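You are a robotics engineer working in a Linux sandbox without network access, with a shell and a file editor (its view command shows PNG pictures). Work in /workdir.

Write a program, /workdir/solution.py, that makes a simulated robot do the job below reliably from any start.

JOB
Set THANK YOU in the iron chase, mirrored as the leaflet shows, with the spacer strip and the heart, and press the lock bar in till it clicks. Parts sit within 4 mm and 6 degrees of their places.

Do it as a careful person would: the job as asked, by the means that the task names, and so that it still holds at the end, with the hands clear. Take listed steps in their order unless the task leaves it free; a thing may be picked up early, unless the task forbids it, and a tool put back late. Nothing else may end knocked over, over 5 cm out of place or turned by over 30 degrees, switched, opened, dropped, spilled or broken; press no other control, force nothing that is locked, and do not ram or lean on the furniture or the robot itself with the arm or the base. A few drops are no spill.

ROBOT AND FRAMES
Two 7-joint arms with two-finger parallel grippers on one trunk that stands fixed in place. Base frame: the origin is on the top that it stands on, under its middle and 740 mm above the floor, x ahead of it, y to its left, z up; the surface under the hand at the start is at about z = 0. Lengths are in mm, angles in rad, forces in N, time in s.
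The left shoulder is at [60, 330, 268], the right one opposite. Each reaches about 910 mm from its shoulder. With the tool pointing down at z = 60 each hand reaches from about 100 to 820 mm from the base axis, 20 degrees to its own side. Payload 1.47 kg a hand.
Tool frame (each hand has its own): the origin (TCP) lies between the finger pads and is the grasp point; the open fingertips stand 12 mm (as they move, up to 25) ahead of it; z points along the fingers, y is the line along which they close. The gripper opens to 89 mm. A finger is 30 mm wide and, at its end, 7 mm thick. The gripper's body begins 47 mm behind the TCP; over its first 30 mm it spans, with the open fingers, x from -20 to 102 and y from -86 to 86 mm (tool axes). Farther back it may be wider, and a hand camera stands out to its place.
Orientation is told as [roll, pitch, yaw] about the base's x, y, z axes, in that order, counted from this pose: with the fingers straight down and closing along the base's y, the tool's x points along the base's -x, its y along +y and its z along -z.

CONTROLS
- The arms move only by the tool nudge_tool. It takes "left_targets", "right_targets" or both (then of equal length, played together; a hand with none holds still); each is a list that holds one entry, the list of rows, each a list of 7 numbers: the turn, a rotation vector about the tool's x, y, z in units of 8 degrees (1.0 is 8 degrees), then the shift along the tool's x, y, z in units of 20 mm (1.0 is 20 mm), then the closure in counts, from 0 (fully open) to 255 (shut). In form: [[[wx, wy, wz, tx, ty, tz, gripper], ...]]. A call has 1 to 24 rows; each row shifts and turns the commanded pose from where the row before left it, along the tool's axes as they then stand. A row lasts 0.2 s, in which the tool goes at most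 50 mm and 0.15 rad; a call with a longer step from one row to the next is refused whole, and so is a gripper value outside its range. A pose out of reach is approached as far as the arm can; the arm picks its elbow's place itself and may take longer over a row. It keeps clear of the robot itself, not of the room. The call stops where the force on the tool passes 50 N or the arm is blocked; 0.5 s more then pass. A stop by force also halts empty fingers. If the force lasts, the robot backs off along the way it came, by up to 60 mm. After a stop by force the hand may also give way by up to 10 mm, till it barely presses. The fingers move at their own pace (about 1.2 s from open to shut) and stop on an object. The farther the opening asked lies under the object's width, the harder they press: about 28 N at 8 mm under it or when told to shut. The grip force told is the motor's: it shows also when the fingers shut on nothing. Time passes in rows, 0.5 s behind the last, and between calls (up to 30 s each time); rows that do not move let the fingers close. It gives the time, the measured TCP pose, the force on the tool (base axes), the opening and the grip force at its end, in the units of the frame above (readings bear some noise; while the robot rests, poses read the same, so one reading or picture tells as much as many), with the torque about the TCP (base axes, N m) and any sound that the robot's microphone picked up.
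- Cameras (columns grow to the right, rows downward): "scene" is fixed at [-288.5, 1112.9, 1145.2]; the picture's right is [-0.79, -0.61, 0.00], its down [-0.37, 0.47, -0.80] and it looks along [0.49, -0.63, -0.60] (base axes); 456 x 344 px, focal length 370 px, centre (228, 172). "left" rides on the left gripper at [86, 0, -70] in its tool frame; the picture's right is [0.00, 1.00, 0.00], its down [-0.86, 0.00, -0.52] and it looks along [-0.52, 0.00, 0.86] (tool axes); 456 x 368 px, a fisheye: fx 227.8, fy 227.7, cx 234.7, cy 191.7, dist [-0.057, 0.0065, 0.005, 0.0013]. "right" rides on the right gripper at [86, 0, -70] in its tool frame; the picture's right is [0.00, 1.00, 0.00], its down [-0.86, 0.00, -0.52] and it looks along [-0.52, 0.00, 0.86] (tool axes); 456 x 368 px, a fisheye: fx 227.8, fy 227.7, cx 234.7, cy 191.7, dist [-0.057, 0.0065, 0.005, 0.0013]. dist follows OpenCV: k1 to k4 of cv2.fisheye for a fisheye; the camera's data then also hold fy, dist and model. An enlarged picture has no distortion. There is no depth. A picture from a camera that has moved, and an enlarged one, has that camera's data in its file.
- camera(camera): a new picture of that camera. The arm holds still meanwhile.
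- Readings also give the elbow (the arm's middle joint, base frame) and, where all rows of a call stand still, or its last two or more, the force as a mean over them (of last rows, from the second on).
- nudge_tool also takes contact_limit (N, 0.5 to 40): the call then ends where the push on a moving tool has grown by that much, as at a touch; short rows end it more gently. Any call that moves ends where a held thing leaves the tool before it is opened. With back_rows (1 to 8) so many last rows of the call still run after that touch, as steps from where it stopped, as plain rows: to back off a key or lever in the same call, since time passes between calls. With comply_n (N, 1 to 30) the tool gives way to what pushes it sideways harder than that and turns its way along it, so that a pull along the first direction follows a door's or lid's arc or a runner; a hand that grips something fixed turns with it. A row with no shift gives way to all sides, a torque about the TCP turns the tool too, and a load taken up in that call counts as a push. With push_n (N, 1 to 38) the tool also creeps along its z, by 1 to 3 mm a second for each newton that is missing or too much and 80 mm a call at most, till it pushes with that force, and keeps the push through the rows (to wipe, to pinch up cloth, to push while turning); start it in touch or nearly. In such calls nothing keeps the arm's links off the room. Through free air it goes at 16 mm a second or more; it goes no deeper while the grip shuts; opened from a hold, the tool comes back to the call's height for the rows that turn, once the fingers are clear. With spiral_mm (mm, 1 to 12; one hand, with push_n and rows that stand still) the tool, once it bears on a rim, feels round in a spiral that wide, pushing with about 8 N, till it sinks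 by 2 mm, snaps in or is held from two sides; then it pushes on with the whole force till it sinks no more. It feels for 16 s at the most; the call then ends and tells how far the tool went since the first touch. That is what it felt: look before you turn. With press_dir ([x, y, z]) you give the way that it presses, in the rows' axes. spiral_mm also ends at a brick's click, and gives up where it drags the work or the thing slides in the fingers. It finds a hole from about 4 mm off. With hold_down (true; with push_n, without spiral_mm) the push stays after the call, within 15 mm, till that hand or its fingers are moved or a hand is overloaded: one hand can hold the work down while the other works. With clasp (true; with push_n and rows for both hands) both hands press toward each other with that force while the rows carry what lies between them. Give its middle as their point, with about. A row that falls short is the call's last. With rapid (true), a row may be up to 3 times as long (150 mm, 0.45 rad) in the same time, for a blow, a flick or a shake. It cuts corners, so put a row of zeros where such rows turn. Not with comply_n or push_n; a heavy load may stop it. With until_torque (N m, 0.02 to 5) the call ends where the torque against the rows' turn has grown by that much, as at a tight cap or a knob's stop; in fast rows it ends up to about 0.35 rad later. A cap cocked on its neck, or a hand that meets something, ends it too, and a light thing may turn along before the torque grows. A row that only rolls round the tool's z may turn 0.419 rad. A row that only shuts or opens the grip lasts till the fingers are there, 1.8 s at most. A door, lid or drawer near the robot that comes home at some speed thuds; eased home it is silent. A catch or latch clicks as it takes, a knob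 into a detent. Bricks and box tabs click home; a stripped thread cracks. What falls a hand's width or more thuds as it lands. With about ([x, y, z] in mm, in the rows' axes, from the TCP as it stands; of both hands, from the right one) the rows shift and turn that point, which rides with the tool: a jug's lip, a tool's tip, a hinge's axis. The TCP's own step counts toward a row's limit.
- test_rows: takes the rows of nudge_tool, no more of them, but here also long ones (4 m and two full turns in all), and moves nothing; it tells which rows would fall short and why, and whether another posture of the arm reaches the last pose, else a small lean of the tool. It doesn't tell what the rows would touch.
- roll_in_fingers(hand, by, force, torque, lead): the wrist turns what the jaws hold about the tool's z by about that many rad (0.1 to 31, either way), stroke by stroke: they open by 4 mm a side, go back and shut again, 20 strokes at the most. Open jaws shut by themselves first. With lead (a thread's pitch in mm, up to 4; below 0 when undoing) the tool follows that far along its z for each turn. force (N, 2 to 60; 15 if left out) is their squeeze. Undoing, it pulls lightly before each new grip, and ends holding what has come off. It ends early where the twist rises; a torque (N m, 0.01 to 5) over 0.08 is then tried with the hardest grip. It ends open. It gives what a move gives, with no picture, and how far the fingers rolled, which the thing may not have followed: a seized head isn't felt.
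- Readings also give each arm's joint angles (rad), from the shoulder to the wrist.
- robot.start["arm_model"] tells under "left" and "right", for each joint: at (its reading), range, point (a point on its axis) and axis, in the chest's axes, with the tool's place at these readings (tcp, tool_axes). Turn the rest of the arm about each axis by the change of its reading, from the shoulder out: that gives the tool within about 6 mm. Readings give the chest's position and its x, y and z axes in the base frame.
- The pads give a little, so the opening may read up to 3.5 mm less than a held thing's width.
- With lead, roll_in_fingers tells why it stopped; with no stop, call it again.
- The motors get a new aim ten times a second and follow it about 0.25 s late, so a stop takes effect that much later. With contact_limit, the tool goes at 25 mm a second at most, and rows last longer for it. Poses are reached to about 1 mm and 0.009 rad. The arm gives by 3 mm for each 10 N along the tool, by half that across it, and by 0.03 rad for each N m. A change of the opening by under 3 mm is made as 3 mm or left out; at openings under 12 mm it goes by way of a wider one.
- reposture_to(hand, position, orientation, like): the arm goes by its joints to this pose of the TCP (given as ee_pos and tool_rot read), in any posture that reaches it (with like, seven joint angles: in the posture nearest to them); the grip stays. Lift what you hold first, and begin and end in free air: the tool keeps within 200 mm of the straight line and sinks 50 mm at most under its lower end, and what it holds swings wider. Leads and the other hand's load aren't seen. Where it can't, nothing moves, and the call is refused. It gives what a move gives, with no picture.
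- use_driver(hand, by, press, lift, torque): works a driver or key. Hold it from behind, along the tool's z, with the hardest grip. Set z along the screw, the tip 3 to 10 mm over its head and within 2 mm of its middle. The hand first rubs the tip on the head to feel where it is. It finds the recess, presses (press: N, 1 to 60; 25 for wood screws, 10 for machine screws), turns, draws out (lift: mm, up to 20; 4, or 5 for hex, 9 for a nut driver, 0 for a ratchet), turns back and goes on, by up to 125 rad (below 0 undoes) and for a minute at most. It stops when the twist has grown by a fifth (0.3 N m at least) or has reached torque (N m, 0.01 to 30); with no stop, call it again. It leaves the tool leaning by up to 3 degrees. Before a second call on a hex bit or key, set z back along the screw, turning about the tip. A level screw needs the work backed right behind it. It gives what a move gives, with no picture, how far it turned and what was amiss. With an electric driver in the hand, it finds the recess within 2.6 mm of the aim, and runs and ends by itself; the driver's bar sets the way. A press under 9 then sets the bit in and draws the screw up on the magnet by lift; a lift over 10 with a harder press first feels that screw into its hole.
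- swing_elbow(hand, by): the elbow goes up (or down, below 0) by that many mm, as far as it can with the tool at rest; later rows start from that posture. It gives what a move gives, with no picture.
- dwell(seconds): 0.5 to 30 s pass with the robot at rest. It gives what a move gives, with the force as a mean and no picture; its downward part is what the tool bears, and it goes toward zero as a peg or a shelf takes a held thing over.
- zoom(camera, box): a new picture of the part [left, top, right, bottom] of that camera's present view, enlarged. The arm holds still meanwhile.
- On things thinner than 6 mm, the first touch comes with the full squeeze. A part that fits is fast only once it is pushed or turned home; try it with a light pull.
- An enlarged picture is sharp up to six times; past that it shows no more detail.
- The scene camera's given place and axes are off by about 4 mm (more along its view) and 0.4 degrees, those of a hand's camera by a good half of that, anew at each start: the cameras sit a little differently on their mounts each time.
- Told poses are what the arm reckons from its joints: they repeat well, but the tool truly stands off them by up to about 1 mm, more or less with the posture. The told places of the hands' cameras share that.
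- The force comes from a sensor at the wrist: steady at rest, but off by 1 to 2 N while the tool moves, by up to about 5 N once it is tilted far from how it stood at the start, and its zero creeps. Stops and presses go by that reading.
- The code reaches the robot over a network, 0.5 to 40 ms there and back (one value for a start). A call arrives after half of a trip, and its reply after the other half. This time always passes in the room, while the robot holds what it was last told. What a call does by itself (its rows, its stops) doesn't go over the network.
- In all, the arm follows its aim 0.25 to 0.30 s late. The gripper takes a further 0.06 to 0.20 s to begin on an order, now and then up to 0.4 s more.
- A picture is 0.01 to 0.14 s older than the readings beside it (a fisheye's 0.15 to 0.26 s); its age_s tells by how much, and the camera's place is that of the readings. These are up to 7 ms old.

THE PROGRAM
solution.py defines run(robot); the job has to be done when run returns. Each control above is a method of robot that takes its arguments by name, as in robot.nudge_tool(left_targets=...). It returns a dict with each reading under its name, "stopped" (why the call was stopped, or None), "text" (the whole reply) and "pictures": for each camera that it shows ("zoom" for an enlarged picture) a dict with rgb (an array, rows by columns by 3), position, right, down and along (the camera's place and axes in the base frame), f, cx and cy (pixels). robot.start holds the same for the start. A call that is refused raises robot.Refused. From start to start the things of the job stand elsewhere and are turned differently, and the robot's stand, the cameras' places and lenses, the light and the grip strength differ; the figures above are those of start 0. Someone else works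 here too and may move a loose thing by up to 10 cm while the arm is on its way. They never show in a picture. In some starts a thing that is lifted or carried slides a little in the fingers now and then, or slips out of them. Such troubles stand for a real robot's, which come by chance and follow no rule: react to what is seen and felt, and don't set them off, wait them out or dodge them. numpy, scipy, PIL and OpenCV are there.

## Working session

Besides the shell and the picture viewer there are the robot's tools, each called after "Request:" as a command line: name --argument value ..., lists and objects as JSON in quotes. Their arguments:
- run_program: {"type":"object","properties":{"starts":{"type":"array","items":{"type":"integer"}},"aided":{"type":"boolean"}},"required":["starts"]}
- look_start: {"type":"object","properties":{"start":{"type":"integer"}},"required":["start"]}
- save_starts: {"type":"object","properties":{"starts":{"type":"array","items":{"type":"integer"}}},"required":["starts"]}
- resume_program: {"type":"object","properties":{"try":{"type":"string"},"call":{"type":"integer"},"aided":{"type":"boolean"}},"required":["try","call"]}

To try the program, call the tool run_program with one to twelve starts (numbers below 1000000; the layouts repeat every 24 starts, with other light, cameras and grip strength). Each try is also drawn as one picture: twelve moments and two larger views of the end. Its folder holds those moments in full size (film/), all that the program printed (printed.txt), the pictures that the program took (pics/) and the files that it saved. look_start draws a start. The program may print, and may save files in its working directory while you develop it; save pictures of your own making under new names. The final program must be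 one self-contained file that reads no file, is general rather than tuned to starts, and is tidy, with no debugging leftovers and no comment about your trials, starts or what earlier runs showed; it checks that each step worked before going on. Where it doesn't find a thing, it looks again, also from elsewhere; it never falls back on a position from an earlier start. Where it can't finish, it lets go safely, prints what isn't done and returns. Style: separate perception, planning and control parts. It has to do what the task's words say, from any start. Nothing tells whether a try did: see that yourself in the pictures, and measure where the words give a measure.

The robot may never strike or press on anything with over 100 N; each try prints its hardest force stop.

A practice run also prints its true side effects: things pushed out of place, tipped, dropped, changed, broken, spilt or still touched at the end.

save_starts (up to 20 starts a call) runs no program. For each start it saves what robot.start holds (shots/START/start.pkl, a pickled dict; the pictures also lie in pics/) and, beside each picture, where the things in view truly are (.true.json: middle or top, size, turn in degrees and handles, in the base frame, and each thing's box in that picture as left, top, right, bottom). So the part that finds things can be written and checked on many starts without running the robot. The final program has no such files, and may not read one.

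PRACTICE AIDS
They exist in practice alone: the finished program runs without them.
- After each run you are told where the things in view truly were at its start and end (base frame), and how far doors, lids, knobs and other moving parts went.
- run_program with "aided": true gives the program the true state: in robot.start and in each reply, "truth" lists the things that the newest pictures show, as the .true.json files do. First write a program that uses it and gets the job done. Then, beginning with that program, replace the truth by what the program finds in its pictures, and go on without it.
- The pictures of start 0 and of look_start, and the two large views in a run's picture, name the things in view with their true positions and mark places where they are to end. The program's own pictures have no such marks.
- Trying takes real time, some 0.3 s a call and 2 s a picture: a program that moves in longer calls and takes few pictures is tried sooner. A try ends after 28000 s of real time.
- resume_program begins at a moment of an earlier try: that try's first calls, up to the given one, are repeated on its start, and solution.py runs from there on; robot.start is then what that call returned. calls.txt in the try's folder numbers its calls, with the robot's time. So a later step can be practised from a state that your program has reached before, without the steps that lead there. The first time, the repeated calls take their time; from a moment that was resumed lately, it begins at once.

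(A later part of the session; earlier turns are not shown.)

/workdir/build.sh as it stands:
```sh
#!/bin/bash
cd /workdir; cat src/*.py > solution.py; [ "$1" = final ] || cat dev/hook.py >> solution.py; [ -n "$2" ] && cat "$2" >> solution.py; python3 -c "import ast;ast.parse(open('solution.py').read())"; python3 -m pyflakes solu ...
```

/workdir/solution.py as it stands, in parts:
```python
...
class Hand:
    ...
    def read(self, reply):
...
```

```bash
cd /workdir && wc -l src/*.py && ./build.sh dev && python3 -c "import ast;ast.parse(open('solution.py').read())" && cat src/f_job.py
```

```text
   273 src/a_geometry.py
   289 src/b1_fitting.py
   557 src/b2_search.py
   146 src/c_kinematics.py
   481 src/d_planning.py
   134 src/e_control.py
   545 src/f_job.py
  2425 total
2550 solution.py


# =============================================================================
# The job
# =============================================================================

class Job:
    def __init__(self, robot):
        self.hands = {side: Hand(robot, side) for side in ("left", "right")}
        self.cameras = {side: Camera(robot, hand) for side, hand in self.hands.items()}
        self.world = World([hand.arm.base for hand in self.hands.values()])
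        self.planner = Planner(self.world, [arm for hand in self.hands.values()
                                            for arm in hand.arms.values()])
        self.active = self.hands["left"]
        self.chase_unclear = False
        self.locked = False

    # ------------------------------------------------------------- getting about

    def other(self, hand):
        return self.hands["right" if hand.side == "left" else "left"]

    def check_load(self, hand):
        """Notes where a part fell, if it has left the fingers."""
        if hand.part and not hand.holds():
            shape, frame = hand.part, hand.part_pose()
            hand.part = hand.grasp = None
            self.world.lose(shape, frame[:3, 3])
            raise Trouble(f"the {shape.name} slipped out")

    def way(self, hand, before, stops, boxes, carried):
        """A route to the first stop that the arm can take after the poses `before`, and from
        which it can go on to the other stops."""
        for route in self.planner.routes(hand.arm, [hand.aim, *before][-1], hand.joints[6],
                                         stops[0], boxes, carried):
            if hand.can_follow(before, route, stops[1:]):
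                return route
        self.planner.failures[hand.arm].append(stops[-1])
        raise Trouble("the arm does not get there")

    def travel(self, hand, *stops):
        """Brings the tool to the first of the stops."""
        arrived = hand.follow(self.way(hand, [], stops, hand.boxes(), hand.part))
        self.check_load(hand)
        if not arrived:
            self.planner.failures[hand.arm].append(stops[-1])
            raise Trouble("the arm was held up")

    def go_aside(self, hand, radius, height):
        """Swings the hand out to its own side, if it can without spinning the tool."""
        yaw = tool_yaw(hand.aim) - hand.arm.polar(hand.aim[:3, 3])[1]
        for rise, spin in product((0, 40), (0, 1.5, -1.5, np.pi)):
            with suppress(Trouble):
                if rise and not spin:
                    hand.shift(rise * Z + 40 * X)
                return self.travel(hand, hand.arm.aside(radius, height, yaw + spin))
        raise Trouble("the arm does not get out of the way")

    def change_tuck(self, hand, tuck):
        if hand.arm.tuck != tuck:
            self.go_aside(hand, 300, 180)
            if not all(map(hand.reposture, hand.arms[tuck].turnover(hand.joints))):
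                raise Trouble("the wrist does not turn over")

    def park(self, hand):
        self.change_tuck(hand, 0)
        if distance(hand.pose, hand.arm.aside(480, 340, 0))[0] > 30:
            self.go_aside(hand, 480, 340)

    def use(self, arm):
        """Makes room for the arm and turns its wrist as needed; gives its hand."""
        self.active = self.hands[arm.side]
        self.park(self.other(self.active))
        self.change_tuck(self.active, arm.tuck)
        return self.active

    def go_to_look(self, target, eyes):
        """Brings a camera to one of the eyes; gives that camera, or None."""
        for arm, tool in self.planner.viewpoints(target, eyes, self.active.arm)[:10]:
            with suppress(Trouble):
                self.use(arm).set_opening(FULLY_OPEN)
                self.travel(self.active, tool)
                return self.cameras[arm.side]

    # ------------------------------------------------------------- finding things

    def sightings(self, camera, top, thorough):
        world = self.world
        top = top.without(world.leaflet_boxes())
        return camera.find_parts(top, world.robot_boxes(top.eye), world.supports, thorough)

    def survey(self, thorough):
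        """Looks the whole table over from above, each hand on its own side."""
        world, tops, sightings = self.world, [], []
        for side, span in product(self.hands, (165, 495)):
            y = np.sign(self.hands[side].arm.base[1]) * span
            with suppress(Trouble):
                hand, camera = self.use(self.hands[side].arms[0]), self.cameras[side]
                hand.set_opening(FULLY_OPEN)
                self.travel(hand, tool_pose((400, y, 470), np.pi, 0.12) @ pose(-CAMERA_IN_TOOL[:3, 3]))
                camera.calibrate()
                tops.append(camera.top_view((10, y - 270), (620, y + 270)))
                if not world.seated:
                    world.mat = find_mat(tops) or world.mat
                    world.leaflet = world.mat and find_leaflet(tops, world.mat) or world.leaflet
                if world.mat:
                    sightings += self.sightings(camera, tops[-1], thorough)
        world.take_in(sightings)

    def look_around(self, point, wanted):
        """Looks at the table around a point; a wanted block may also lie toppled there."""
        world = self.world
        camera = self.go_to_look(point * (1, 1, 0), [
            (point[0] + dx, point[1] + dy, 310)
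            for dx, dy in ((0, 0), (70, 0), (140, 0), (-70, 0), (70, 90), (70, -90))])
        if camera:
            top = camera.top_view(point[:2] - 170, point[:2] + 170)
            world.take_in(self.sightings(camera, top, True))
            if wanted.relief and not world.knows(wanted):
                known = world.loose_boxes() + world.leaflet_boxes() + world.robot_boxes(top.eye)
                if world.knows(CHASE):
                    known += placed(world.chase, chase_boxes()[1:] + world.contents())
                world.take_in(find_toppled(top, wanted, top.behind(grown(known, 2)), world.supports))

    def search(self, shape):
        """Looks for a part where it was lost, then over the whole table, then bit by bit."""
        world = self.world
        if shape in world.lost:
            self.look_around(world.lost[shape], shape)
        if not world.knows(shape):
            self.survey(thorough=True)
        points = np.array(list(product((220.0, 450.0), range(-560, 561, 280), [0])))
        order = np.argsort(np.linalg.norm(points - world.lost.get(shape, MEETINGS.mean(0)), axis=1))
        for point in points[order] if world.mat else []:
            if not world.knows(shape):
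                self.look_around(point, shape)
        if not world.knows(shape):
            raise DeadEnd(f"the {shape.name} is nowhere to be seen")

    def find(self, shape):
        """Makes sure that the world has a pose for the part that is good enough to plan with."""
        world = self.world
        if not world.knows(shape):
            self.search(shape)
        if shape in world.glimpsed:
            world.glimpsed.remove(shape)
            if shape is CHASE:
                self.look_at_chase()
            elif world.misfit(shape) < 2:
                self.check_seats([shape])
            elif shape.face and upper_axis(world.loose[shape])[2] == 0:
                self.find_face(shape)

    def inspect(self, camera, shape, guess):
        """Measures a loose part from where the hand stands."""
        frame = camera.measure(shape, guess, self.world.supports, self.world.things(shape))
        if frame is None:
            self.world.refute(shape, guess[:3, 3])
            raise Trouble(f"the {shape.name} is not where it was")
        self.world.loose[shape] = frame

    def look_from(self, target, offsets):
        """Brings a camera to one of the offsets from the target; gives that camera."""
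        camera = self.go_to_look(target, [target + offset for offset in offsets])
        if camera is None:
            raise Trouble("no camera gets near enough")
        return camera

    def look_down_at(self, target):
        return self.look_from(target, [(dx, dy, 200) for dx, dy in (
            (0, 0), (50, 0), (-50, 0), (0, 50), (0, -50), (100, 0), (-100, 0))])

    def find_face(self, shape):
        """Looks at one of the two sides that may be the face of a part that lies on a side."""
        frame = self.world.loose[shape]
        face = frame[:3, 2]
        camera = self.look_from(frame[:3, 3], [175 * Z + 125 * sign * face + shift * np.cross(face, Z)
                                               for sign in (1, -1) for shift in (0, 50, -50)])
        self.inspect(camera, shape, frame)

    def measure_chase(self, hand, from_above):
        world, camera = self.world, self.cameras[hand.side]
        boxes = grown(placed(hand.pose, hand.load_boxes()) + world.loose_boxes(), 1.5)
        return camera.measure_chase(world.chase, world.contents(), boxes, from_above)

    def look_at_chase(self):
        """Measures the chase from above; gives the camera, which stays there."""
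        world = self.world
        camera = self.look_down_at(world.chase[:3, 3])
        frame = self.measure_chase(camera.hand, from_above=True)
        if frame is None:
            world.refute(CHASE, world.chase[:3, 3])
            raise Trouble("the chase is not where it was")
        world.chase = frame
        return camera

    def confirm_chase(self, hand):
        """Measures the chase from just over it.

        Little of it may show there, so if that fails again after a new look from above, the hand
        goes on by feel.
        """
        frame = self.measure_chase(hand, from_above=False)
        failed_before, self.chase_unclear = self.chase_unclear, frame is None
        if frame is not None:
            self.world.chase = frame
        elif not failed_before:
            self.world.glimpsed.add(CHASE)
            raise Trouble("the chase may have moved")

    def check_grasp(self, hand):
        """Measures how the part sits in the fingers."""
        self.check_load(hand)
        grasp = self.cameras[hand.side].measure_held(hand.part, hand.grasp)
        if grasp is None:
            raise Trouble(f"the {hand.part.name} does not sit in the fingers as it should")
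        hand.grasp = grasp

    # ------------------------------------------------------------- handling parts

    def approach(self, shape):
        """Brings a hand over the part and measures it from there; gives the transfer to make,
        or None if there is no way to take the part."""
        world = self.world
        for _ in range(4):
            options = self.planner.transfers(shape, world.loose[shape])
            if not options:
                return None
            plan = options[0]
            hand, tool = self.use(plan.arm), plan.frame @ plan.grasp
            hand.set_opening(max(plan.opening, 50))
            self.travel(hand, standoff(plan.frame, plan.grasp), tool)
            self.planner.failures[plan.arm].append(tool)
            self.inspect(self.cameras[hand.side], shape, plan.frame)
            self.planner.failures[plan.arm].pop()
            frame = world.loose[shape]
            shift, angle = distance(frame, plan.frame)
            still = self.planner.pickups(plan.arm, shape, frame, [(plan.grasp, 0.0)])
            if still and shift < 12 and angle < 0.2:
                plan, tool = replace(still[0], goal=plan.goal), frame @ plan.grasp
                self.way(hand, [tool, pose(45 * Z) @ tool], self.planner.stops(shape, plan),
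                         hand.boxes() + placed(inverse(plan.grasp), shape.boxes), shape)
                return plan
        raise Trouble(f"the {shape.name} does not stay in place")

    def pick(self, hand, shape, plan):
        tool, up = plan.frame @ plan.grasp, plan.frame[:3, :3] @ upper_axis(plan.frame)
        hand.set_opening(plan.opening)
        if not (hand.follow([pose(40 * up) @ tool, pose(24 * up) @ tool], 15)
                and hand.feel([tool], 5.0, 4.0) and hand.grip(shape, plan.grasp)):
            hand.part = hand.grasp = None
            hand.set_opening(plan.opening)
            hand.shift(STANDOFF * up)
            self.world.refute(shape, plan.frame[:3, 3])
            self.planner.failures[plan.arm].append(tool)
            raise Trouble(f"the fingers missed the {shape.name}")
        del self.world.loose[shape]
        hand.follow([pose(10 * up) @ hand.aim, pose(10 * up + 35 * Z) @ hand.aim], 12)
        self.check_load(hand)

    def drag(self, shape):
        """Draws a part out of a tight spot, with the shut fingertips on its top."""
        world, start = self.world, self.world.loose[shape]
        way, pokes = self.planner.way_out(shape, self.active.arm)
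        (world.lose if pokes else world.refute)(shape, start[:3, 3])
        hand, tool = self.bring_fingertips(pokes, f"there is no way to take the {shape.name}")
        self.inspect(self.cameras[hand.side], shape, start)
        tool = world.loose[shape] @ inverse(start) @ tool
        hand.feel([pose(10 * Z) @ tool], 4.0, 5.0)
        if not hand.feel([pose(-5 * Z) @ tool], 3.0, 1.5):
            hand.follow([pose(way) @ hand.aim], 3.0, push_n=4.0)
        hand.shift(STANDOFF * Z, 12)
        world.lose(shape, start[:3, 3] + way)

    def put_down(self, hand, goal):
        """Sets the held part down on the mat, by feel."""
        shape = hand.part
        self.travel(hand, pose(45 * Z) @ goal @ hand.grasp, goal @ hand.grasp)
        with suppress(Trouble):
            self.check_grasp(hand)
        self.check_load(hand)
        free = hand.feel([pose(8 * Z) @ goal @ hand.grasp], 5.0, 5.0)
        self.check_load(hand)
        if not free and hand.part_pose()[2, 3] > goal[2, 3] + 11:
            hand.shift(35 * Z)
            self.world.blocked.append(goal)
            raise Trouble(f"something lies where the {shape.name} was to go")
        hand.feel([pose(-1.5 * Z) @ goal @ hand.grasp], 4.0, 1.5)
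        self.check_load(hand)
        self.world.loose[shape] = hand.release(14)
        hand.shift(STANDOFF * Z)

    def stage(self, hand):
        """Sets the held part down where it can be taken up again."""
        goal = self.planner.resting_place(hand.arm, hand.part, hand.grasp)
        if goal is None:
            raise Trouble(f"no place for the {hand.part.name}")
        self.put_down(hand, goal)

    def pass_over(self, giver):
        """The other hand takes the strip by the side that is to be up, and sets it down."""
        shape, taker = giver.part, self.other(giver)
        offer, grasp = self.planner.meeting(shape, giver.side, giver.grasp)
        self.travel(giver, offer)
        self.check_grasp(giver)
        frame = giver.part_pose()
        taker.set_opening(grip_width(shape, grasp) + 30)
        self.travel(taker, frame @ grasp @ pose(-150 * Z), frame @ grasp)
        taker.follow([frame @ grasp @ pose(-STANDOFF * Z)], 25)
        frame = self.cameras[taker.side].measure_offered(
            shape, frame, placed(giver.pose, grown(finger_boxes(giver.opening), 4.0)))
        taken = (frame is not None and taker.follow([frame @ grasp @ pose(-30 * Z)], 15)
                 and taker.feel([frame @ grasp], 5.0, 4.0) and taker.grip(shape, grasp))
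        leaver = giver if taken else taker
        leaver.part = leaver.grasp = None
        leaver.set_opening(55)
        leaver.follow([leaver.aim @ pose(-150 * Z)], 25)
        self.use(self.other(leaver).arm)
        if not taken:
            raise Trouble(f"the other hand missed the {shape.name}")
        self.stage(taker)

    def over_slot(self, hand, offset, dip=0.0):
        """The tool's pose with its part at an offset from the slot, the right end lower by `dip`."""
        return self.world.chase @ pose(offset) @ slot_of(hand.part) @ turn(dip * Y) @ hand.grasp

    def offset(self, hand):
        """Where the held part is, counted from its slot."""
        return (inverse(self.world.chase @ slot_of(hand.part)) @ hand.part_pose())[:3, 3]

    def sink(self, hand, spot, height, dip=0.0):
        """Lowers the held part by feel; tells whether it got about as far down as asked."""
        limit = 8.0 if hand.part is LOCK_BAR else 4.0
        if not hand.feel([self.over_slot(hand, (*spot[:2], height), dip)], limit, 2.0):
            self.check_load(hand)
            if self.offset(hand)[2] > max(height + 3, 7):
                return False
            hand.shift(1.0 * Z)
        return True

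    def slide(self, hand, axis, back):
        """Slides the held part along an axis of the chase till it touches, and then a little back."""
        direction = self.world.chase[:3, axis]
        hand.feel([pose((4.5 - self.offset(hand)[axis]) * direction) @ hand.aim], 4.0, 0.7)
        self.check_load(hand)
        hand.shift(-back * direction)

    def lower(self, hand, height):
        """Brings the held part down beside its neighbours, and up to them.

        A part with little room first rides just over the rim till it touches the far side of
        its gap; the spacer, which has rim at both ends, dips its right end for that.
        """
        shape, spot = hand.part, self.planner.entry(hand.part)
        dip = 0.07 * (shape is SPACER)
        hand.follow([self.over_slot(hand, spot + 29 * Z, dip)], 10)
        if any(shape is line[-1] for line in LINES):
            axis = int(shape is LOCK_BAR)
            if not self.sink(hand, spot, RIM_HEIGHT + (0 if dip else 2), dip):
                return False
            self.slide(hand, axis, PLAY[axis] / 2)
            spot = self.offset(hand)
        if not self.sink(hand, spot, height):
            return False
        if shape.relief:
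            self.slide(hand, 1, 0.5)
            self.slide(hand, 0, 0.3)
        return True

    def seat(self, hand):
        """Puts the held part in its slot, measuring both from just above it."""
        shape, entry = hand.part, self.planner.entry(hand.part)
        self.travel(hand, self.over_slot(hand, entry + HOVER * Z), self.over_slot(hand, entry + 8 * Z))
        for _ in range(3):
            self.check_grasp(hand)
            self.confirm_chase(hand)
            height, = self.planner.release_heights(shape, [hand.grasp])
            if height == np.inf:
                raise Trouble(f"the {shape.name} has slid too far in the fingers")
            if np.linalg.norm(self.offset(hand) - entry - HOVER * Z) < 8:
                if self.lower(hand, height + 0.3):
                    self.world.loose[shape] = pose(-self.offset(hand)[2] * Z) @ hand.release(4.5)
                    self.world.glimpsed.add(shape)
                    hand.shift(35 * self.world.chase[:3, 2], 10)
                    return
                hand.shift((HOVER - self.offset(hand)[2]) * self.world.chase[:3, 2], 10)
            hand.follow([self.over_slot(hand, entry + HOVER * Z)], 15)
        self.world.glimpsed.add(CHASE)
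        raise Trouble(f"the {shape.name} does not go in")

    def bring_fingertips(self, pokes, complaint):
        """Brings shut fingertips over the first of the pokes that they get to: (hand, tool pose)."""
        for arm, tool in pokes[:10]:
            with suppress(Trouble):
                hand = self.use(arm)
                hand.set_opening(0)
                self.travel(hand, pose(45 * Z) @ tool, tool)
                return hand, tool
        raise Trouble(complaint)

    def touch_down(self, y, height, yaws):
        """Sets shut fingertips on what lies at about that height on the bed's middle line."""
        world = self.world
        pokes = self.planner.pokes(world.chase @ pose((0, y, BED_Z + height)), yaws, self.active.arm)
        hand, tool = self.bring_fingertips(pokes, "the fingertips do not reach into the chase")
        tool = inverse(world.chase) @ tool
        self.confirm_chase(hand)
        hand.feel([world.chase @ pose(14 * Z) @ tool], 4.0, 5.0)
        hand.feel([world.chase @ pose(-6 * Z) @ tool], 3.0, 1.5)
        return hand

    def push_spacer(self, gap):
        """Pushes the spacer, and with it the first line, up to the head.

        The fingers' flat narrow sides do it just over the floor, where they cannot tip it.
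        """
        world, touching = self.world, slot_of(SPACER)[1, 3] - SPACER.half[1] - FINGER_HALF_WIDTH
        y = max(touching - gap - 5, (touching - gap + FINGER_HALF_WIDTH - BED[1]) / 2)
        hand = self.touch_down(y, 0.0, (np.pi / 2, -np.pi / 2))
        _, ahead, up = world.chase[:3, :3].T
        near = pose((touching - y - 4) * ahead) @ hand.aim
        for lift in (2.0, 3.5, 5.0):
            hand.shift((lift - (hand.aim - near)[:3, 3] @ up) * up)
            if hand.feel([pose(lift * up) @ near], 4.0, 2.0):
                hand.feel([pose(9 * ahead) @ hand.aim], 4.0, 0.7)
                break
        hand.shift(-4 * ahead)
        hand.shift(STANDOFF * up, 12)
        world.loose[SPACER] = world.chase @ slot_of(SPACER)
        world.glimpsed.add(SPACER)

    def press_bar(self):
        """Presses the lock bar down, and notes if it clicks."""
        world = self.world
        clicks = sum(hand.clicks for hand in self.hands.values())
        y = slot_of(LOCK_BAR)[1, 3] + world.seated[LOCK_BAR][1]
        hand = self.touch_down(y, LOCK_BAR.size[2], (0, np.pi))
        up = world.chase[:3, 2]
        self.locked = (sum(hand.clicks for hand in self.hands.values()) > clicks
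                       or hand.press(-up, PRESS_LIMIT))
        hand.shift(STANDOFF * up, 10)
        if not self.locked:
            self.check_seats([LOCK_BAR])
            raise Trouble("the lock bar does not click")

    def check_seats(self, shapes):
        """Looks from above where parts have come to lie; each counts as set if that is its slot."""
        world, camera = self.world, self.look_at_chase()
        for shape in shapes:
            world.seated.pop(shape, None)
            self.inspect(camera, shape,
                         world.chase @ pose(0.4 * self.planner.entry(shape)) @ slot_of(shape))
            if world.misfit(shape) > 1:
                world.glimpsed.discard(shape)
                raise Trouble(f"the {shape.name} does not lie flat in its slot")
            world.count_as_set(shape)

    # ------------------------------------------------------------- the whole

    def transfer(self, shape):
        """Takes the part and brings it nearer to its slot; tells whether it is in the chase now."""
        plan = self.approach(shape)
        if plan is None:
            guess = self.world.loose[shape]
            self.inspect(self.look_down_at(guess[:3, 3]), shape, guess)
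            plan = self.approach(shape)
        if plan is None:
            self.drag(shape)
            return False
        hand = self.active
        self.pick(hand, shape, plan)
        if plan.goal is not None:
            self.put_down(hand, plan.goal)
        elif shape in STRIPS and upper_axis(plan.frame)[2] < 1:
            self.pass_over(hand)
        else:
            self.seat(hand)
            return True
        return False

    def advance(self, shape):
        """Does the next thing that a part needs to come to its slot."""
        world = self.world
        self.find(shape)
        if shape in world.seated:
            return
        if self.locked:
            raise DeadEnd(f"the {shape.name} is out of place in the locked chase")
        if (shape is SPACER and world.spacer_gap() is not None) or self.transfer(shape):
            if shape is SPACER and world.spacer_gap() is not None:
                self.push_spacer(world.spacer_gap())
            self.check_seats(STEPS[-2::-1] if shape is STEPS[-2] else [shape])

    def empty_hands(self):
        """Sets down whatever the hands hold: at a good place, or else where they are."""
        for hand in self.hands.values():
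            for _ in range(8):
                with suppress(Trouble):
                    if hand.part:
                        self.stage(hand)
            if hand.part:
                hand.feel([pose(-hand.pose[2, 3] * Z) @ hand.aim], 4.0, 4.0)
                if hand.part.corners(hand.part_pose())[:, 2].min() > 40:
                    raise DeadEnd(f"there is no safe place to let go of the {hand.part.name}")
                self.world.lose(hand.part, hand.release(14)[:3, 3])
                hand.shift(STANDOFF * Z)

    def to_do(self):
        return [shape for shape in STEPS if shape not in self.world.seated]

    def run(self):
        self.survey(thorough=False)
        if not all(map(self.world.knows, (*BLOCKS.values(), *STRIPS, CHASE))):
            self.survey(thorough=True)
        tries = Counter()
        while self.to_do() or not self.locked:
            shape = (self.to_do() or STEPS[-1:])[0]
            tries[shape] += 1
            if tries[shape] > 24:
                raise DeadEnd(f"the {shape.name} does not come to its place")
            try:
                self.find(CHASE)
                if self.to_do():
                    self.advance(shape)
                else:
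                    self.press_bar()
                    self.check_seats(STEPS)
            except Trouble as trouble:
                print(f"Again: {trouble}.")
                self.empty_hands()


def run(robot):
    job = Job(robot)
    try:
        job.run()
        print("THANK YOU is set and locked.")
    except (DeadEnd, robot.Refused) as reason:
        left = [shape.name for shape in job.to_do()] + ["the click"] * (not job.locked)
        print(f"Not done: {', '.join(left)}; {reason}.")
    with suppress(DeadEnd):
        job.empty_hands()
        for hand in job.hands.values():
            with suppress(Trouble):
                job.park(hand)
```

Request:
run_program --starts '[124,122,141,121,132,143,148]' --aided true

```text
start 124: the program ran to its end; ended at 774 s after 507 calls; force stops 0; side effects: none; picture: runs/026_start124/film.png
truly, at the start (base frame, mm): iron chase middle [234.0, 99.0, 18.0], turned -90.0 degrees; letter t block middle [230.0, 232.0, 20.0], turned 128.0 degrees; letter h block middle [371.0, -164.0, 20.0], turned -32.0 degrees; letter a block middle [195.0, 310.0, 18.0], turned -43.0 degrees; letter n block middle [304.0, -57.0, 20.0], turned -38.0 degrees; letter k block middle [440.0, 378.0, 20.0], turned -59.0 degrees; letter y block middle [366.0, 250.0, 20.0], turned -138.0 degrees; letter o block middle [383.0, 92.0, 20.0], turned -69.0 degrees; letter u block middle [193.0, -470.0, 12.0], turned 18.0 degrees; heart block middle [537.0, -45.0, 16.0], turned -61.0 degrees; spacer strip middle [492.0, 207.0, 17.0], turned 89.0 degrees; lock bar middle [433.0, 484.0, 16.0], turned 109.0 degrees; letter l block middle [354.0, 427.0, 20.0], turned -99.0 degrees; wood type leaflet middle [626.0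, 247.0, 133.0], turned -91.0 degrees; green work mat middle [356.0, 67.0, 4.0], turned -90.0 degrees; letter e block middle [270.0, 286.0, 20.0], turned -85.0 degrees
truly, at the end (base frame, mm): iron chase middle [234.0, 99.0, 18.0], turned -90.0 degrees; letter t block middle [269.0, 42.0, 24.0], turned -90.0 degrees; letter h block middle [269.0, 69.0, 24.0], turned 90.0 degrees; letter a block middle [268.0, 98.0, 24.0], turned -90.0 degrees; letter n block middle [268.0, 128.0, 24.0], turned 90.0 degrees; letter k block middle [268.0, 156.0, 24.0], turned -90.0 degrees; letter y block middle [218.0, 42.0, 24.0], turned -90.0 degrees; letter o block middle [218.0, 72.0, 24.0], turned 90.0 degrees; letter u block middle [217.0, 101.0, 24.0], turned -90.0 degrees; heart block middle [217.0, 142.0, 24.0], turned -90.0 degrees; spacer strip middle [243.0, 99.0, 21.0], turned 90.0 degrees; lock bar middle [187.0, 99.0, 23.0], turned -90.0 degrees
THANK YOU is set and locked.

start 122: the program ran to its end; ended at 895 s after 605 calls; force stops 0; side effects: none; picture: runs/026_start122/film.png
truly, at the start (base frame, mm): iron chase middle [207.0, 140.0, 17.0], turned -95.0 degrees; letter t block middle [226.0, 587.0, 20.0], turned -41.0 degrees; letter h block middle [359.0, -22.0, 20.0], turned 124.0 degrees; letter a block middle [200.0, 338.0, 17.0], turned -44.0 degrees; letter n block middle [275.0, 300.0, 20.0], turned -94.0 degrees; letter k block middle [335.0, 421.0, 20.0], turned 163.0 degrees; letter y block middle [401.0, 195.0, 20.0], turned 163.0 degrees; letter o block middle [492.0, 379.0, 20.0], turned -125.0 degrees; heart block middle [486.0, 19.0, 20.0], turned -134.0 degrees; spacer strip middle [192.0, 474.0,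 5.0], turned 93.0 degrees; lock bar middle [469.0, 524.0, 16.0], turned -137.0 degrees; green work mat middle [360.0, 150.0, 4.0], turned -90.0 degrees; letter e block middle [275.0, 370.0, 20.0], turned -86.0 degrees; letter l block middle [360.0, 510.0, 20.0], turned -100.0 degrees; outlet box middle [820.0, -20.0, 172.0], turned 90.0 degrees; wood type leaflet middle [634.0, 340.0, 133.0], turned -90.0 degrees
truly, at the end (base frame, mm): iron chase middle [206.0, 140.0, 17.0], turned -95.0 degrees; letter t block middle [235.0, 80.0, 26.0], turned -95.0 degrees; letter h block middle [237.0, 107.0, 27.0], turned -95.0 degrees; letter a block middle [239.0, 136.0, 27.0], turned -95.0 degrees; letter n block middle [242.0, 165.0, 27.0], turned -95.0 degrees; letter k block middle [244.0, 194.0, 27.0], turned -95.0 degrees; letter y block middle [184.0, 85.0, 21.0], turned -95.0 degrees; letter o block middle [187.0, 114.0, 21.0], turned -95.0 degrees; letter u block middle [189.0, 143.0, 22.0], turned -95.0 degrees; heart block middle [193.0, 184.0, 22.0], turned -95.0 degrees; spacer strip middle [214.0, 138.0, 22.0], turned -95.0 degrees; lock bar middle [159.0, 144.0, 17.0], turned 85.0 degrees
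THANK YOU is set and locked.

start 141: the program ran to its end; ended at 854 s after 779 calls; force stops 0; side effects: none; picture: runs/026_start141/film.png
truly, at the start (base frame, mm): iron chase middle [172.0, 198.0, 18.0], turned 89.0 degrees; letter t block middle [164.0, 417.0, 20.0], turned 4.0 degrees; letter h block middle [279.0, -25.0, 20.0], turned 86.0 degrees; letter a block middle [371.0, 559.0, 20.0], turned -97.0 degrees; letter n block middle [198.0, 28.0, 20.0], turned -112.0 degrees; letter k block middle [450.0, 579.0, 20.0], turned -170.0 degrees; letter y block middle [334.0, 620.0, 20.0], turned 93.0 degrees; letter o block middle [250.0, 639.0, 20.0], turned 13.0 degrees; heart block middle [349.0, -81.0, 20.0], turned 168.0 degrees; spacer strip middle [384.0, 297.0, 17.0], turned -87.0 degrees; lock bar middle [375.0, 426.0, 16.0], turned -156.0 degrees; till plug middle [770.0, -380.0, 186.0], turned 90.0 degrees; outlet box middle [770.0, -380.0, 172.0], turned 90.0 degrees; letter l block middle [310.0, 560.0, 20.0], turned -100.0 degrees; receipt printer plug middle [770.0, 30.0, 186.0], turned 90.0 degrees; receipt printer cord middle [856.0, -44.0, 172.0]
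truly, at the end (base frame, mm): iron chase middle [172.0, 198.0, 18.0], turned 89.0 degrees; letter t block middle [139.0, 256.0, 24.0], turned 89.0 degrees; letter h block middle [138.0, 229.0, 24.0], turned 89.0 degrees; letter a block middle [138.0, 200.0, 24.0], turned 89.0 degrees; letter n block middle [137.0, 170.0, 24.0], turned -91.0 degrees; letter k block middle [137.0, 143.0, 24.0], turned 89.0 degrees; letter y block middle [191.0, 255.0, 24.0], turned 89.0 degrees; letter o block middle [191.0, 225.0, 24.0], turned -91.0 degrees; heart block middle [188.0, 155.0, 24.0], turned 89.0 degrees; spacer strip middle [163.0, 199.0, 21.0], turned -91.0 degrees; lock bar middle [374.0, -1.0, 19.0], turned -180.0 degrees; green work mat middle [310.0, 200.0, 4.0], turned -90.0 degrees
Not done: lock bar, the click; the lock bar does not come to its place.

start 121: the program ran to its end; ended at 1010 s after 659 calls; force stops 0; side effects: none; picture: runs/026_start121/film.png
truly, at the start (base frame, mm): iron chase middle [190.0, 101.0, 18.0], turned -7.0 degrees; letter t block middle [152.0, 613.0, 18.0], turned -155.0 degrees; letter h block middle [375.0, 117.0, 20.0], turned 157.0 degrees; letter a block middle [447.0, 300.0, 20.0], turned -145.0 degrees; letter n block middle [89.0, 226.0, 12.0], turned -163.0 degrees; letter k block middle [314.0, 624.0, 20.0], turned -139.0 degrees; letter y block middle [226.0, 585.0, 20.0], turned 157.0 degrees; letter o block middle [447.0, 566.0, 20.0], turned -71.0 degrees; heart block middle [312.0, -87.0, 20.0], turned -62.0 degrees; spacer strip middle [381.0, 225.0, 17.0], turned 104.0 degrees; lock bar middle [447.0, 456.0, 16.0], turned 100.0 degrees; receipt printer plug middle [770.0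, 30.0, 186.0], turned 90.0 degrees; outlet box middle [770.0, 30.0, 172.0], turned 90.0 degrees; letter l block middle [310.0, 560.0, 20.0], turned -100.0 degrees; butterfly seal box middle [822.0, 158.0, 192.0], turned -92.0 degrees; butterfly seal box middle [822.0, 161.0, 180.0], turned -89.0 degrees
truly, at the end (base frame, mm): iron chase middle [190.0, 101.0, 18.0], turned -7.0 degrees; letter t block middle [252.0, 128.0, 24.0], turned -7.0 degrees; letter h block middle [224.0, 131.0, 24.0], turned -7.0 degrees; letter a block middle [195.0, 135.0, 24.0], turned -7.0 degrees; letter n block middle [166.0, 138.0, 24.0], turned 173.0 degrees; letter k block middle [139.0, 142.0, 24.0], turned -7.0 degrees; letter y block middle [245.0, 77.0, 24.0], turned -7.0 degrees; letter o block middle [215.0, 81.0, 24.0], turned 173.0 degrees; letter u block middle [187.0, 84.0, 24.0], turned -7.0 degrees; heart block middle [146.0, 89.0, 24.0], turned -7.0 degrees; spacer strip middle [192.0, 109.0, 21.0], turned -7.0 degrees; lock bar middle [185.0, 54.0, 23.0], turned -7.0 degrees; letter l block middle [310.0, 560.0, 20.0], turned -100.0 degrees
THANK YOU is set and locked.

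start 132: the program ran to its end; ended at 815 s after 737 calls; force stops 0; side effects: none; picture: runs/026_start132/film.png
truly, at the start (base frame, mm): iron chase middle [244.0, 169.0, 18.0], turned 103.0 degrees; letter t block middle [195.0, 426.0, 17.0], turned -119.0 degrees; letter h block middle [378.0, -18.0, 20.0], turned -166.0 degrees; letter a block middle [345.0, 308.0, 20.0], turned 8.0 degrees; letter n block middle [310.0, 23.0, 20.0], turned 31.0 degrees; letter k block middle [194.0, 347.0, 17.0], turned 44.0 degrees; letter y block middle [494.0, 282.0, 20.0], turned -129.0 degrees; letter o block middle [251.0, 579.0, 20.0], turned 105.0 degrees; letter u block middle [176.0, -135.0, 15.0], turned 60.0 degrees; heart block middle [483.0, -79.0, 20.0], turned -129.0 degrees; spacer strip middle [417.0, 361.0, 17.0], turned 10.0 degrees; lock bar middle [251.0, 493.0, 16.0], turned -176.0 degrees; green work mat middle [354.0, 149.0, 4.0], turned -90.0 degrees; receipt printer plug middle [820.0, -20.0, 186.0], turned 90.0 degrees; outlet box middle [820.0, -20.0, 172.0], turned 90.0 degrees; letter l block middle [356.0, 509.0, 20.0], turned -100.0 degrees
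truly, at the end (base frame, mm): iron chase middle [243.0, 169.0, 18.0], turned 103.0 degrees; letter t block middle [198.0, 218.0, 24.0], turned 103.0 degrees; letter h block middle [204.0, 191.0, 24.0], turned -77.0 degrees; letter a block middle [210.0, 163.0, 24.0], turned 103.0 degrees; letter n block middle [216.0, 134.0, 24.0], turned 103.0 degrees; letter k block middle [222.0, 106.0, 24.0], turned 103.0 degrees; letter y block middle [248.0, 228.0, 24.0], turned 103.0 degrees; letter o block middle [255.0, 200.0, 24.0], turned 103.0 degrees; letter u block middle [260.0, 171.0, 24.0], turned 103.0 degrees; heart block middle [269.0, 131.0, 24.0], turned 103.0 degrees; spacer strip middle [235.0, 168.0, 21.0], turned -77.0 degrees; lock bar middle [375.0, -1.0, 19.0], turned 180.0 degrees; green work mat middle [353.0, 149.0, 4.0], turned -90.0 degrees
Not done: lock bar, the click; the lock bar does not come to its place.

start 143: the program ran to its end; ended at 837 s after 554 calls; force stops 0; side effects: none; picture: runs/026_start143/film.png
truly, at the start (base frame, mm): iron chase middle [219.0, 58.0, 18.0], turned 23.0 degrees; letter t block middle [359.0, 195.0, 20.0], turned -11.0 degrees; letter h block middle [491.0, -81.0, 20.0], turned -24.0 degrees; letter a block middle [349.0, 562.0, 20.0], turned 86.0 degrees; letter n block middle [206.0, 267.0, 20.0], turned -32.0 degrees; letter k block middle [194.0, 474.0, 18.0], turned 69.0 degrees; letter y block middle [477.0, 291.0, 20.0], turned -142.0 degrees; letter o block middle [485.0, 449.0, 20.0], turned 101.0 degrees; letter u block middle [308.0, -75.0, 20.0], turned 59.0 degrees; heart block middle [492.0, -180.0, 20.0], turned 28.0 degrees; spacer strip middle [200.0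, 386.0, 17.0], turned 3.0 degrees; lock bar middle [426.0, 553.0, 16.0], turned 104.0 degrees; letter l block middle [353.0, 473.0, 20.0], turned -100.0 degrees; wood type leaflet middle [637.0, 321.0, 133.0], turned -92.0 degrees; letter e block middle [268.0, 333.0, 20.0], turned -86.0 degrees; green work mat middle [353.0, 113.0, 4.0], turned -90.0 degrees
truly, at the end (base frame, mm): iron chase middle [219.0, 58.0, 18.0], turned 23.0 degrees; letter t block middle [258.0, 112.0, 24.0], turned 23.0 degrees; letter h block middle [233.0, 101.0, 24.0], turned -157.0 degrees; letter a block middle [206.0, 90.0, 24.0], turned 23.0 degrees; letter n block middle [179.0, 78.0, 24.0], turned -157.0 degrees; letter k block middle [153.0, 67.0, 24.0], turned 23.0 degrees; letter y block middle [278.0, 65.0, 24.0], turned 23.0 degrees; letter o block middle [250.0, 53.0, 24.0], turned 23.0 degrees; letter u block middle [224.0, 42.0, 24.0], turned 23.0 degrees; heart block middle [186.0, 26.0, 24.0], turned 23.0 degrees; spacer strip middle [216.0, 66.0, 21.0], turned 23.0 degrees; lock bar middle [237.0, 15.0, 23.0], turned -157.0 degrees
THANK YOU is set and locked.

start 148: the program ran to its end; ended at 1019 s after 634 calls; force stops 0; side effects: none; picture: runs/026_start148/film.png
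truly, at the start (base frame, mm): iron chase middle [234.0, 99.0, 18.0], turned -90.0 degrees; letter t block middle [230.0, 232.0, 20.0], turned 128.0 degrees; letter h block middle [371.0, -164.0, 20.0], turned -32.0 degrees; letter a block middle [195.0, 310.0, 18.0], turned -43.0 degrees; letter n block middle [304.0, -57.0, 20.0], turned -38.0 degrees; letter k block middle [440.0, 378.0, 20.0], turned -59.0 degrees; letter y block middle [366.0, 250.0, 20.0], turned -138.0 degrees; letter o block middle [383.0, 92.0, 20.0], turned -69.0 degrees; heart block middle [537.0, -45.0, 16.0], turned -61.0 degrees; spacer strip middle [492.0, 207.0, 17.0], turned 89.0 degrees; lock bar middle [433.0, 484.0, 16.0], turned 109.0 degrees; receipt printer plug middle [820.0, -120.0, 186.0], turned 90.0 degrees; outlet box middle [820.0, -120.0, 172.0], turned 90.0 degrees; green work mat middle [356.0, 67.0, 4.0], turned -90.0 degrees; letter l block middle [354.0, 427.0, 20.0], turned -99.0 degrees; wood type leaflet middle [626.0, 247.0, 133.0], turned -91.0 degrees
truly, at the end (base frame, mm): iron chase middle [237.0, 99.0, 18.0], turned -90.0 degrees; letter t block middle [271.0, 42.0, 24.0], turned -90.0 degrees; letter h block middle [271.0, 70.0, 24.0], turned 90.0 degrees; letter a block middle [271.0, 99.0, 24.0], turned -90.0 degrees; letter n block middle [271.0, 128.0, 24.0], turned 90.0 degrees; letter k block middle [271.0, 157.0, 24.0], turned -90.0 degrees; letter y block middle [220.0, 43.0, 24.0], turned -90.0 degrees; letter o block middle [220.0, 72.0, 24.0], turned 90.0 degrees; letter u block middle [219.0, 101.0, 24.0], turned -90.0 degrees; heart block middle [220.0, 142.0, 24.0], turned -90.0 degrees; spacer strip middle [246.0, 99.0, 21.0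], turned -90.0 degrees; lock bar middle [190.0, 99.0, 23.0], turned -90.0 degrees
THANK YOU is set and locked.
```

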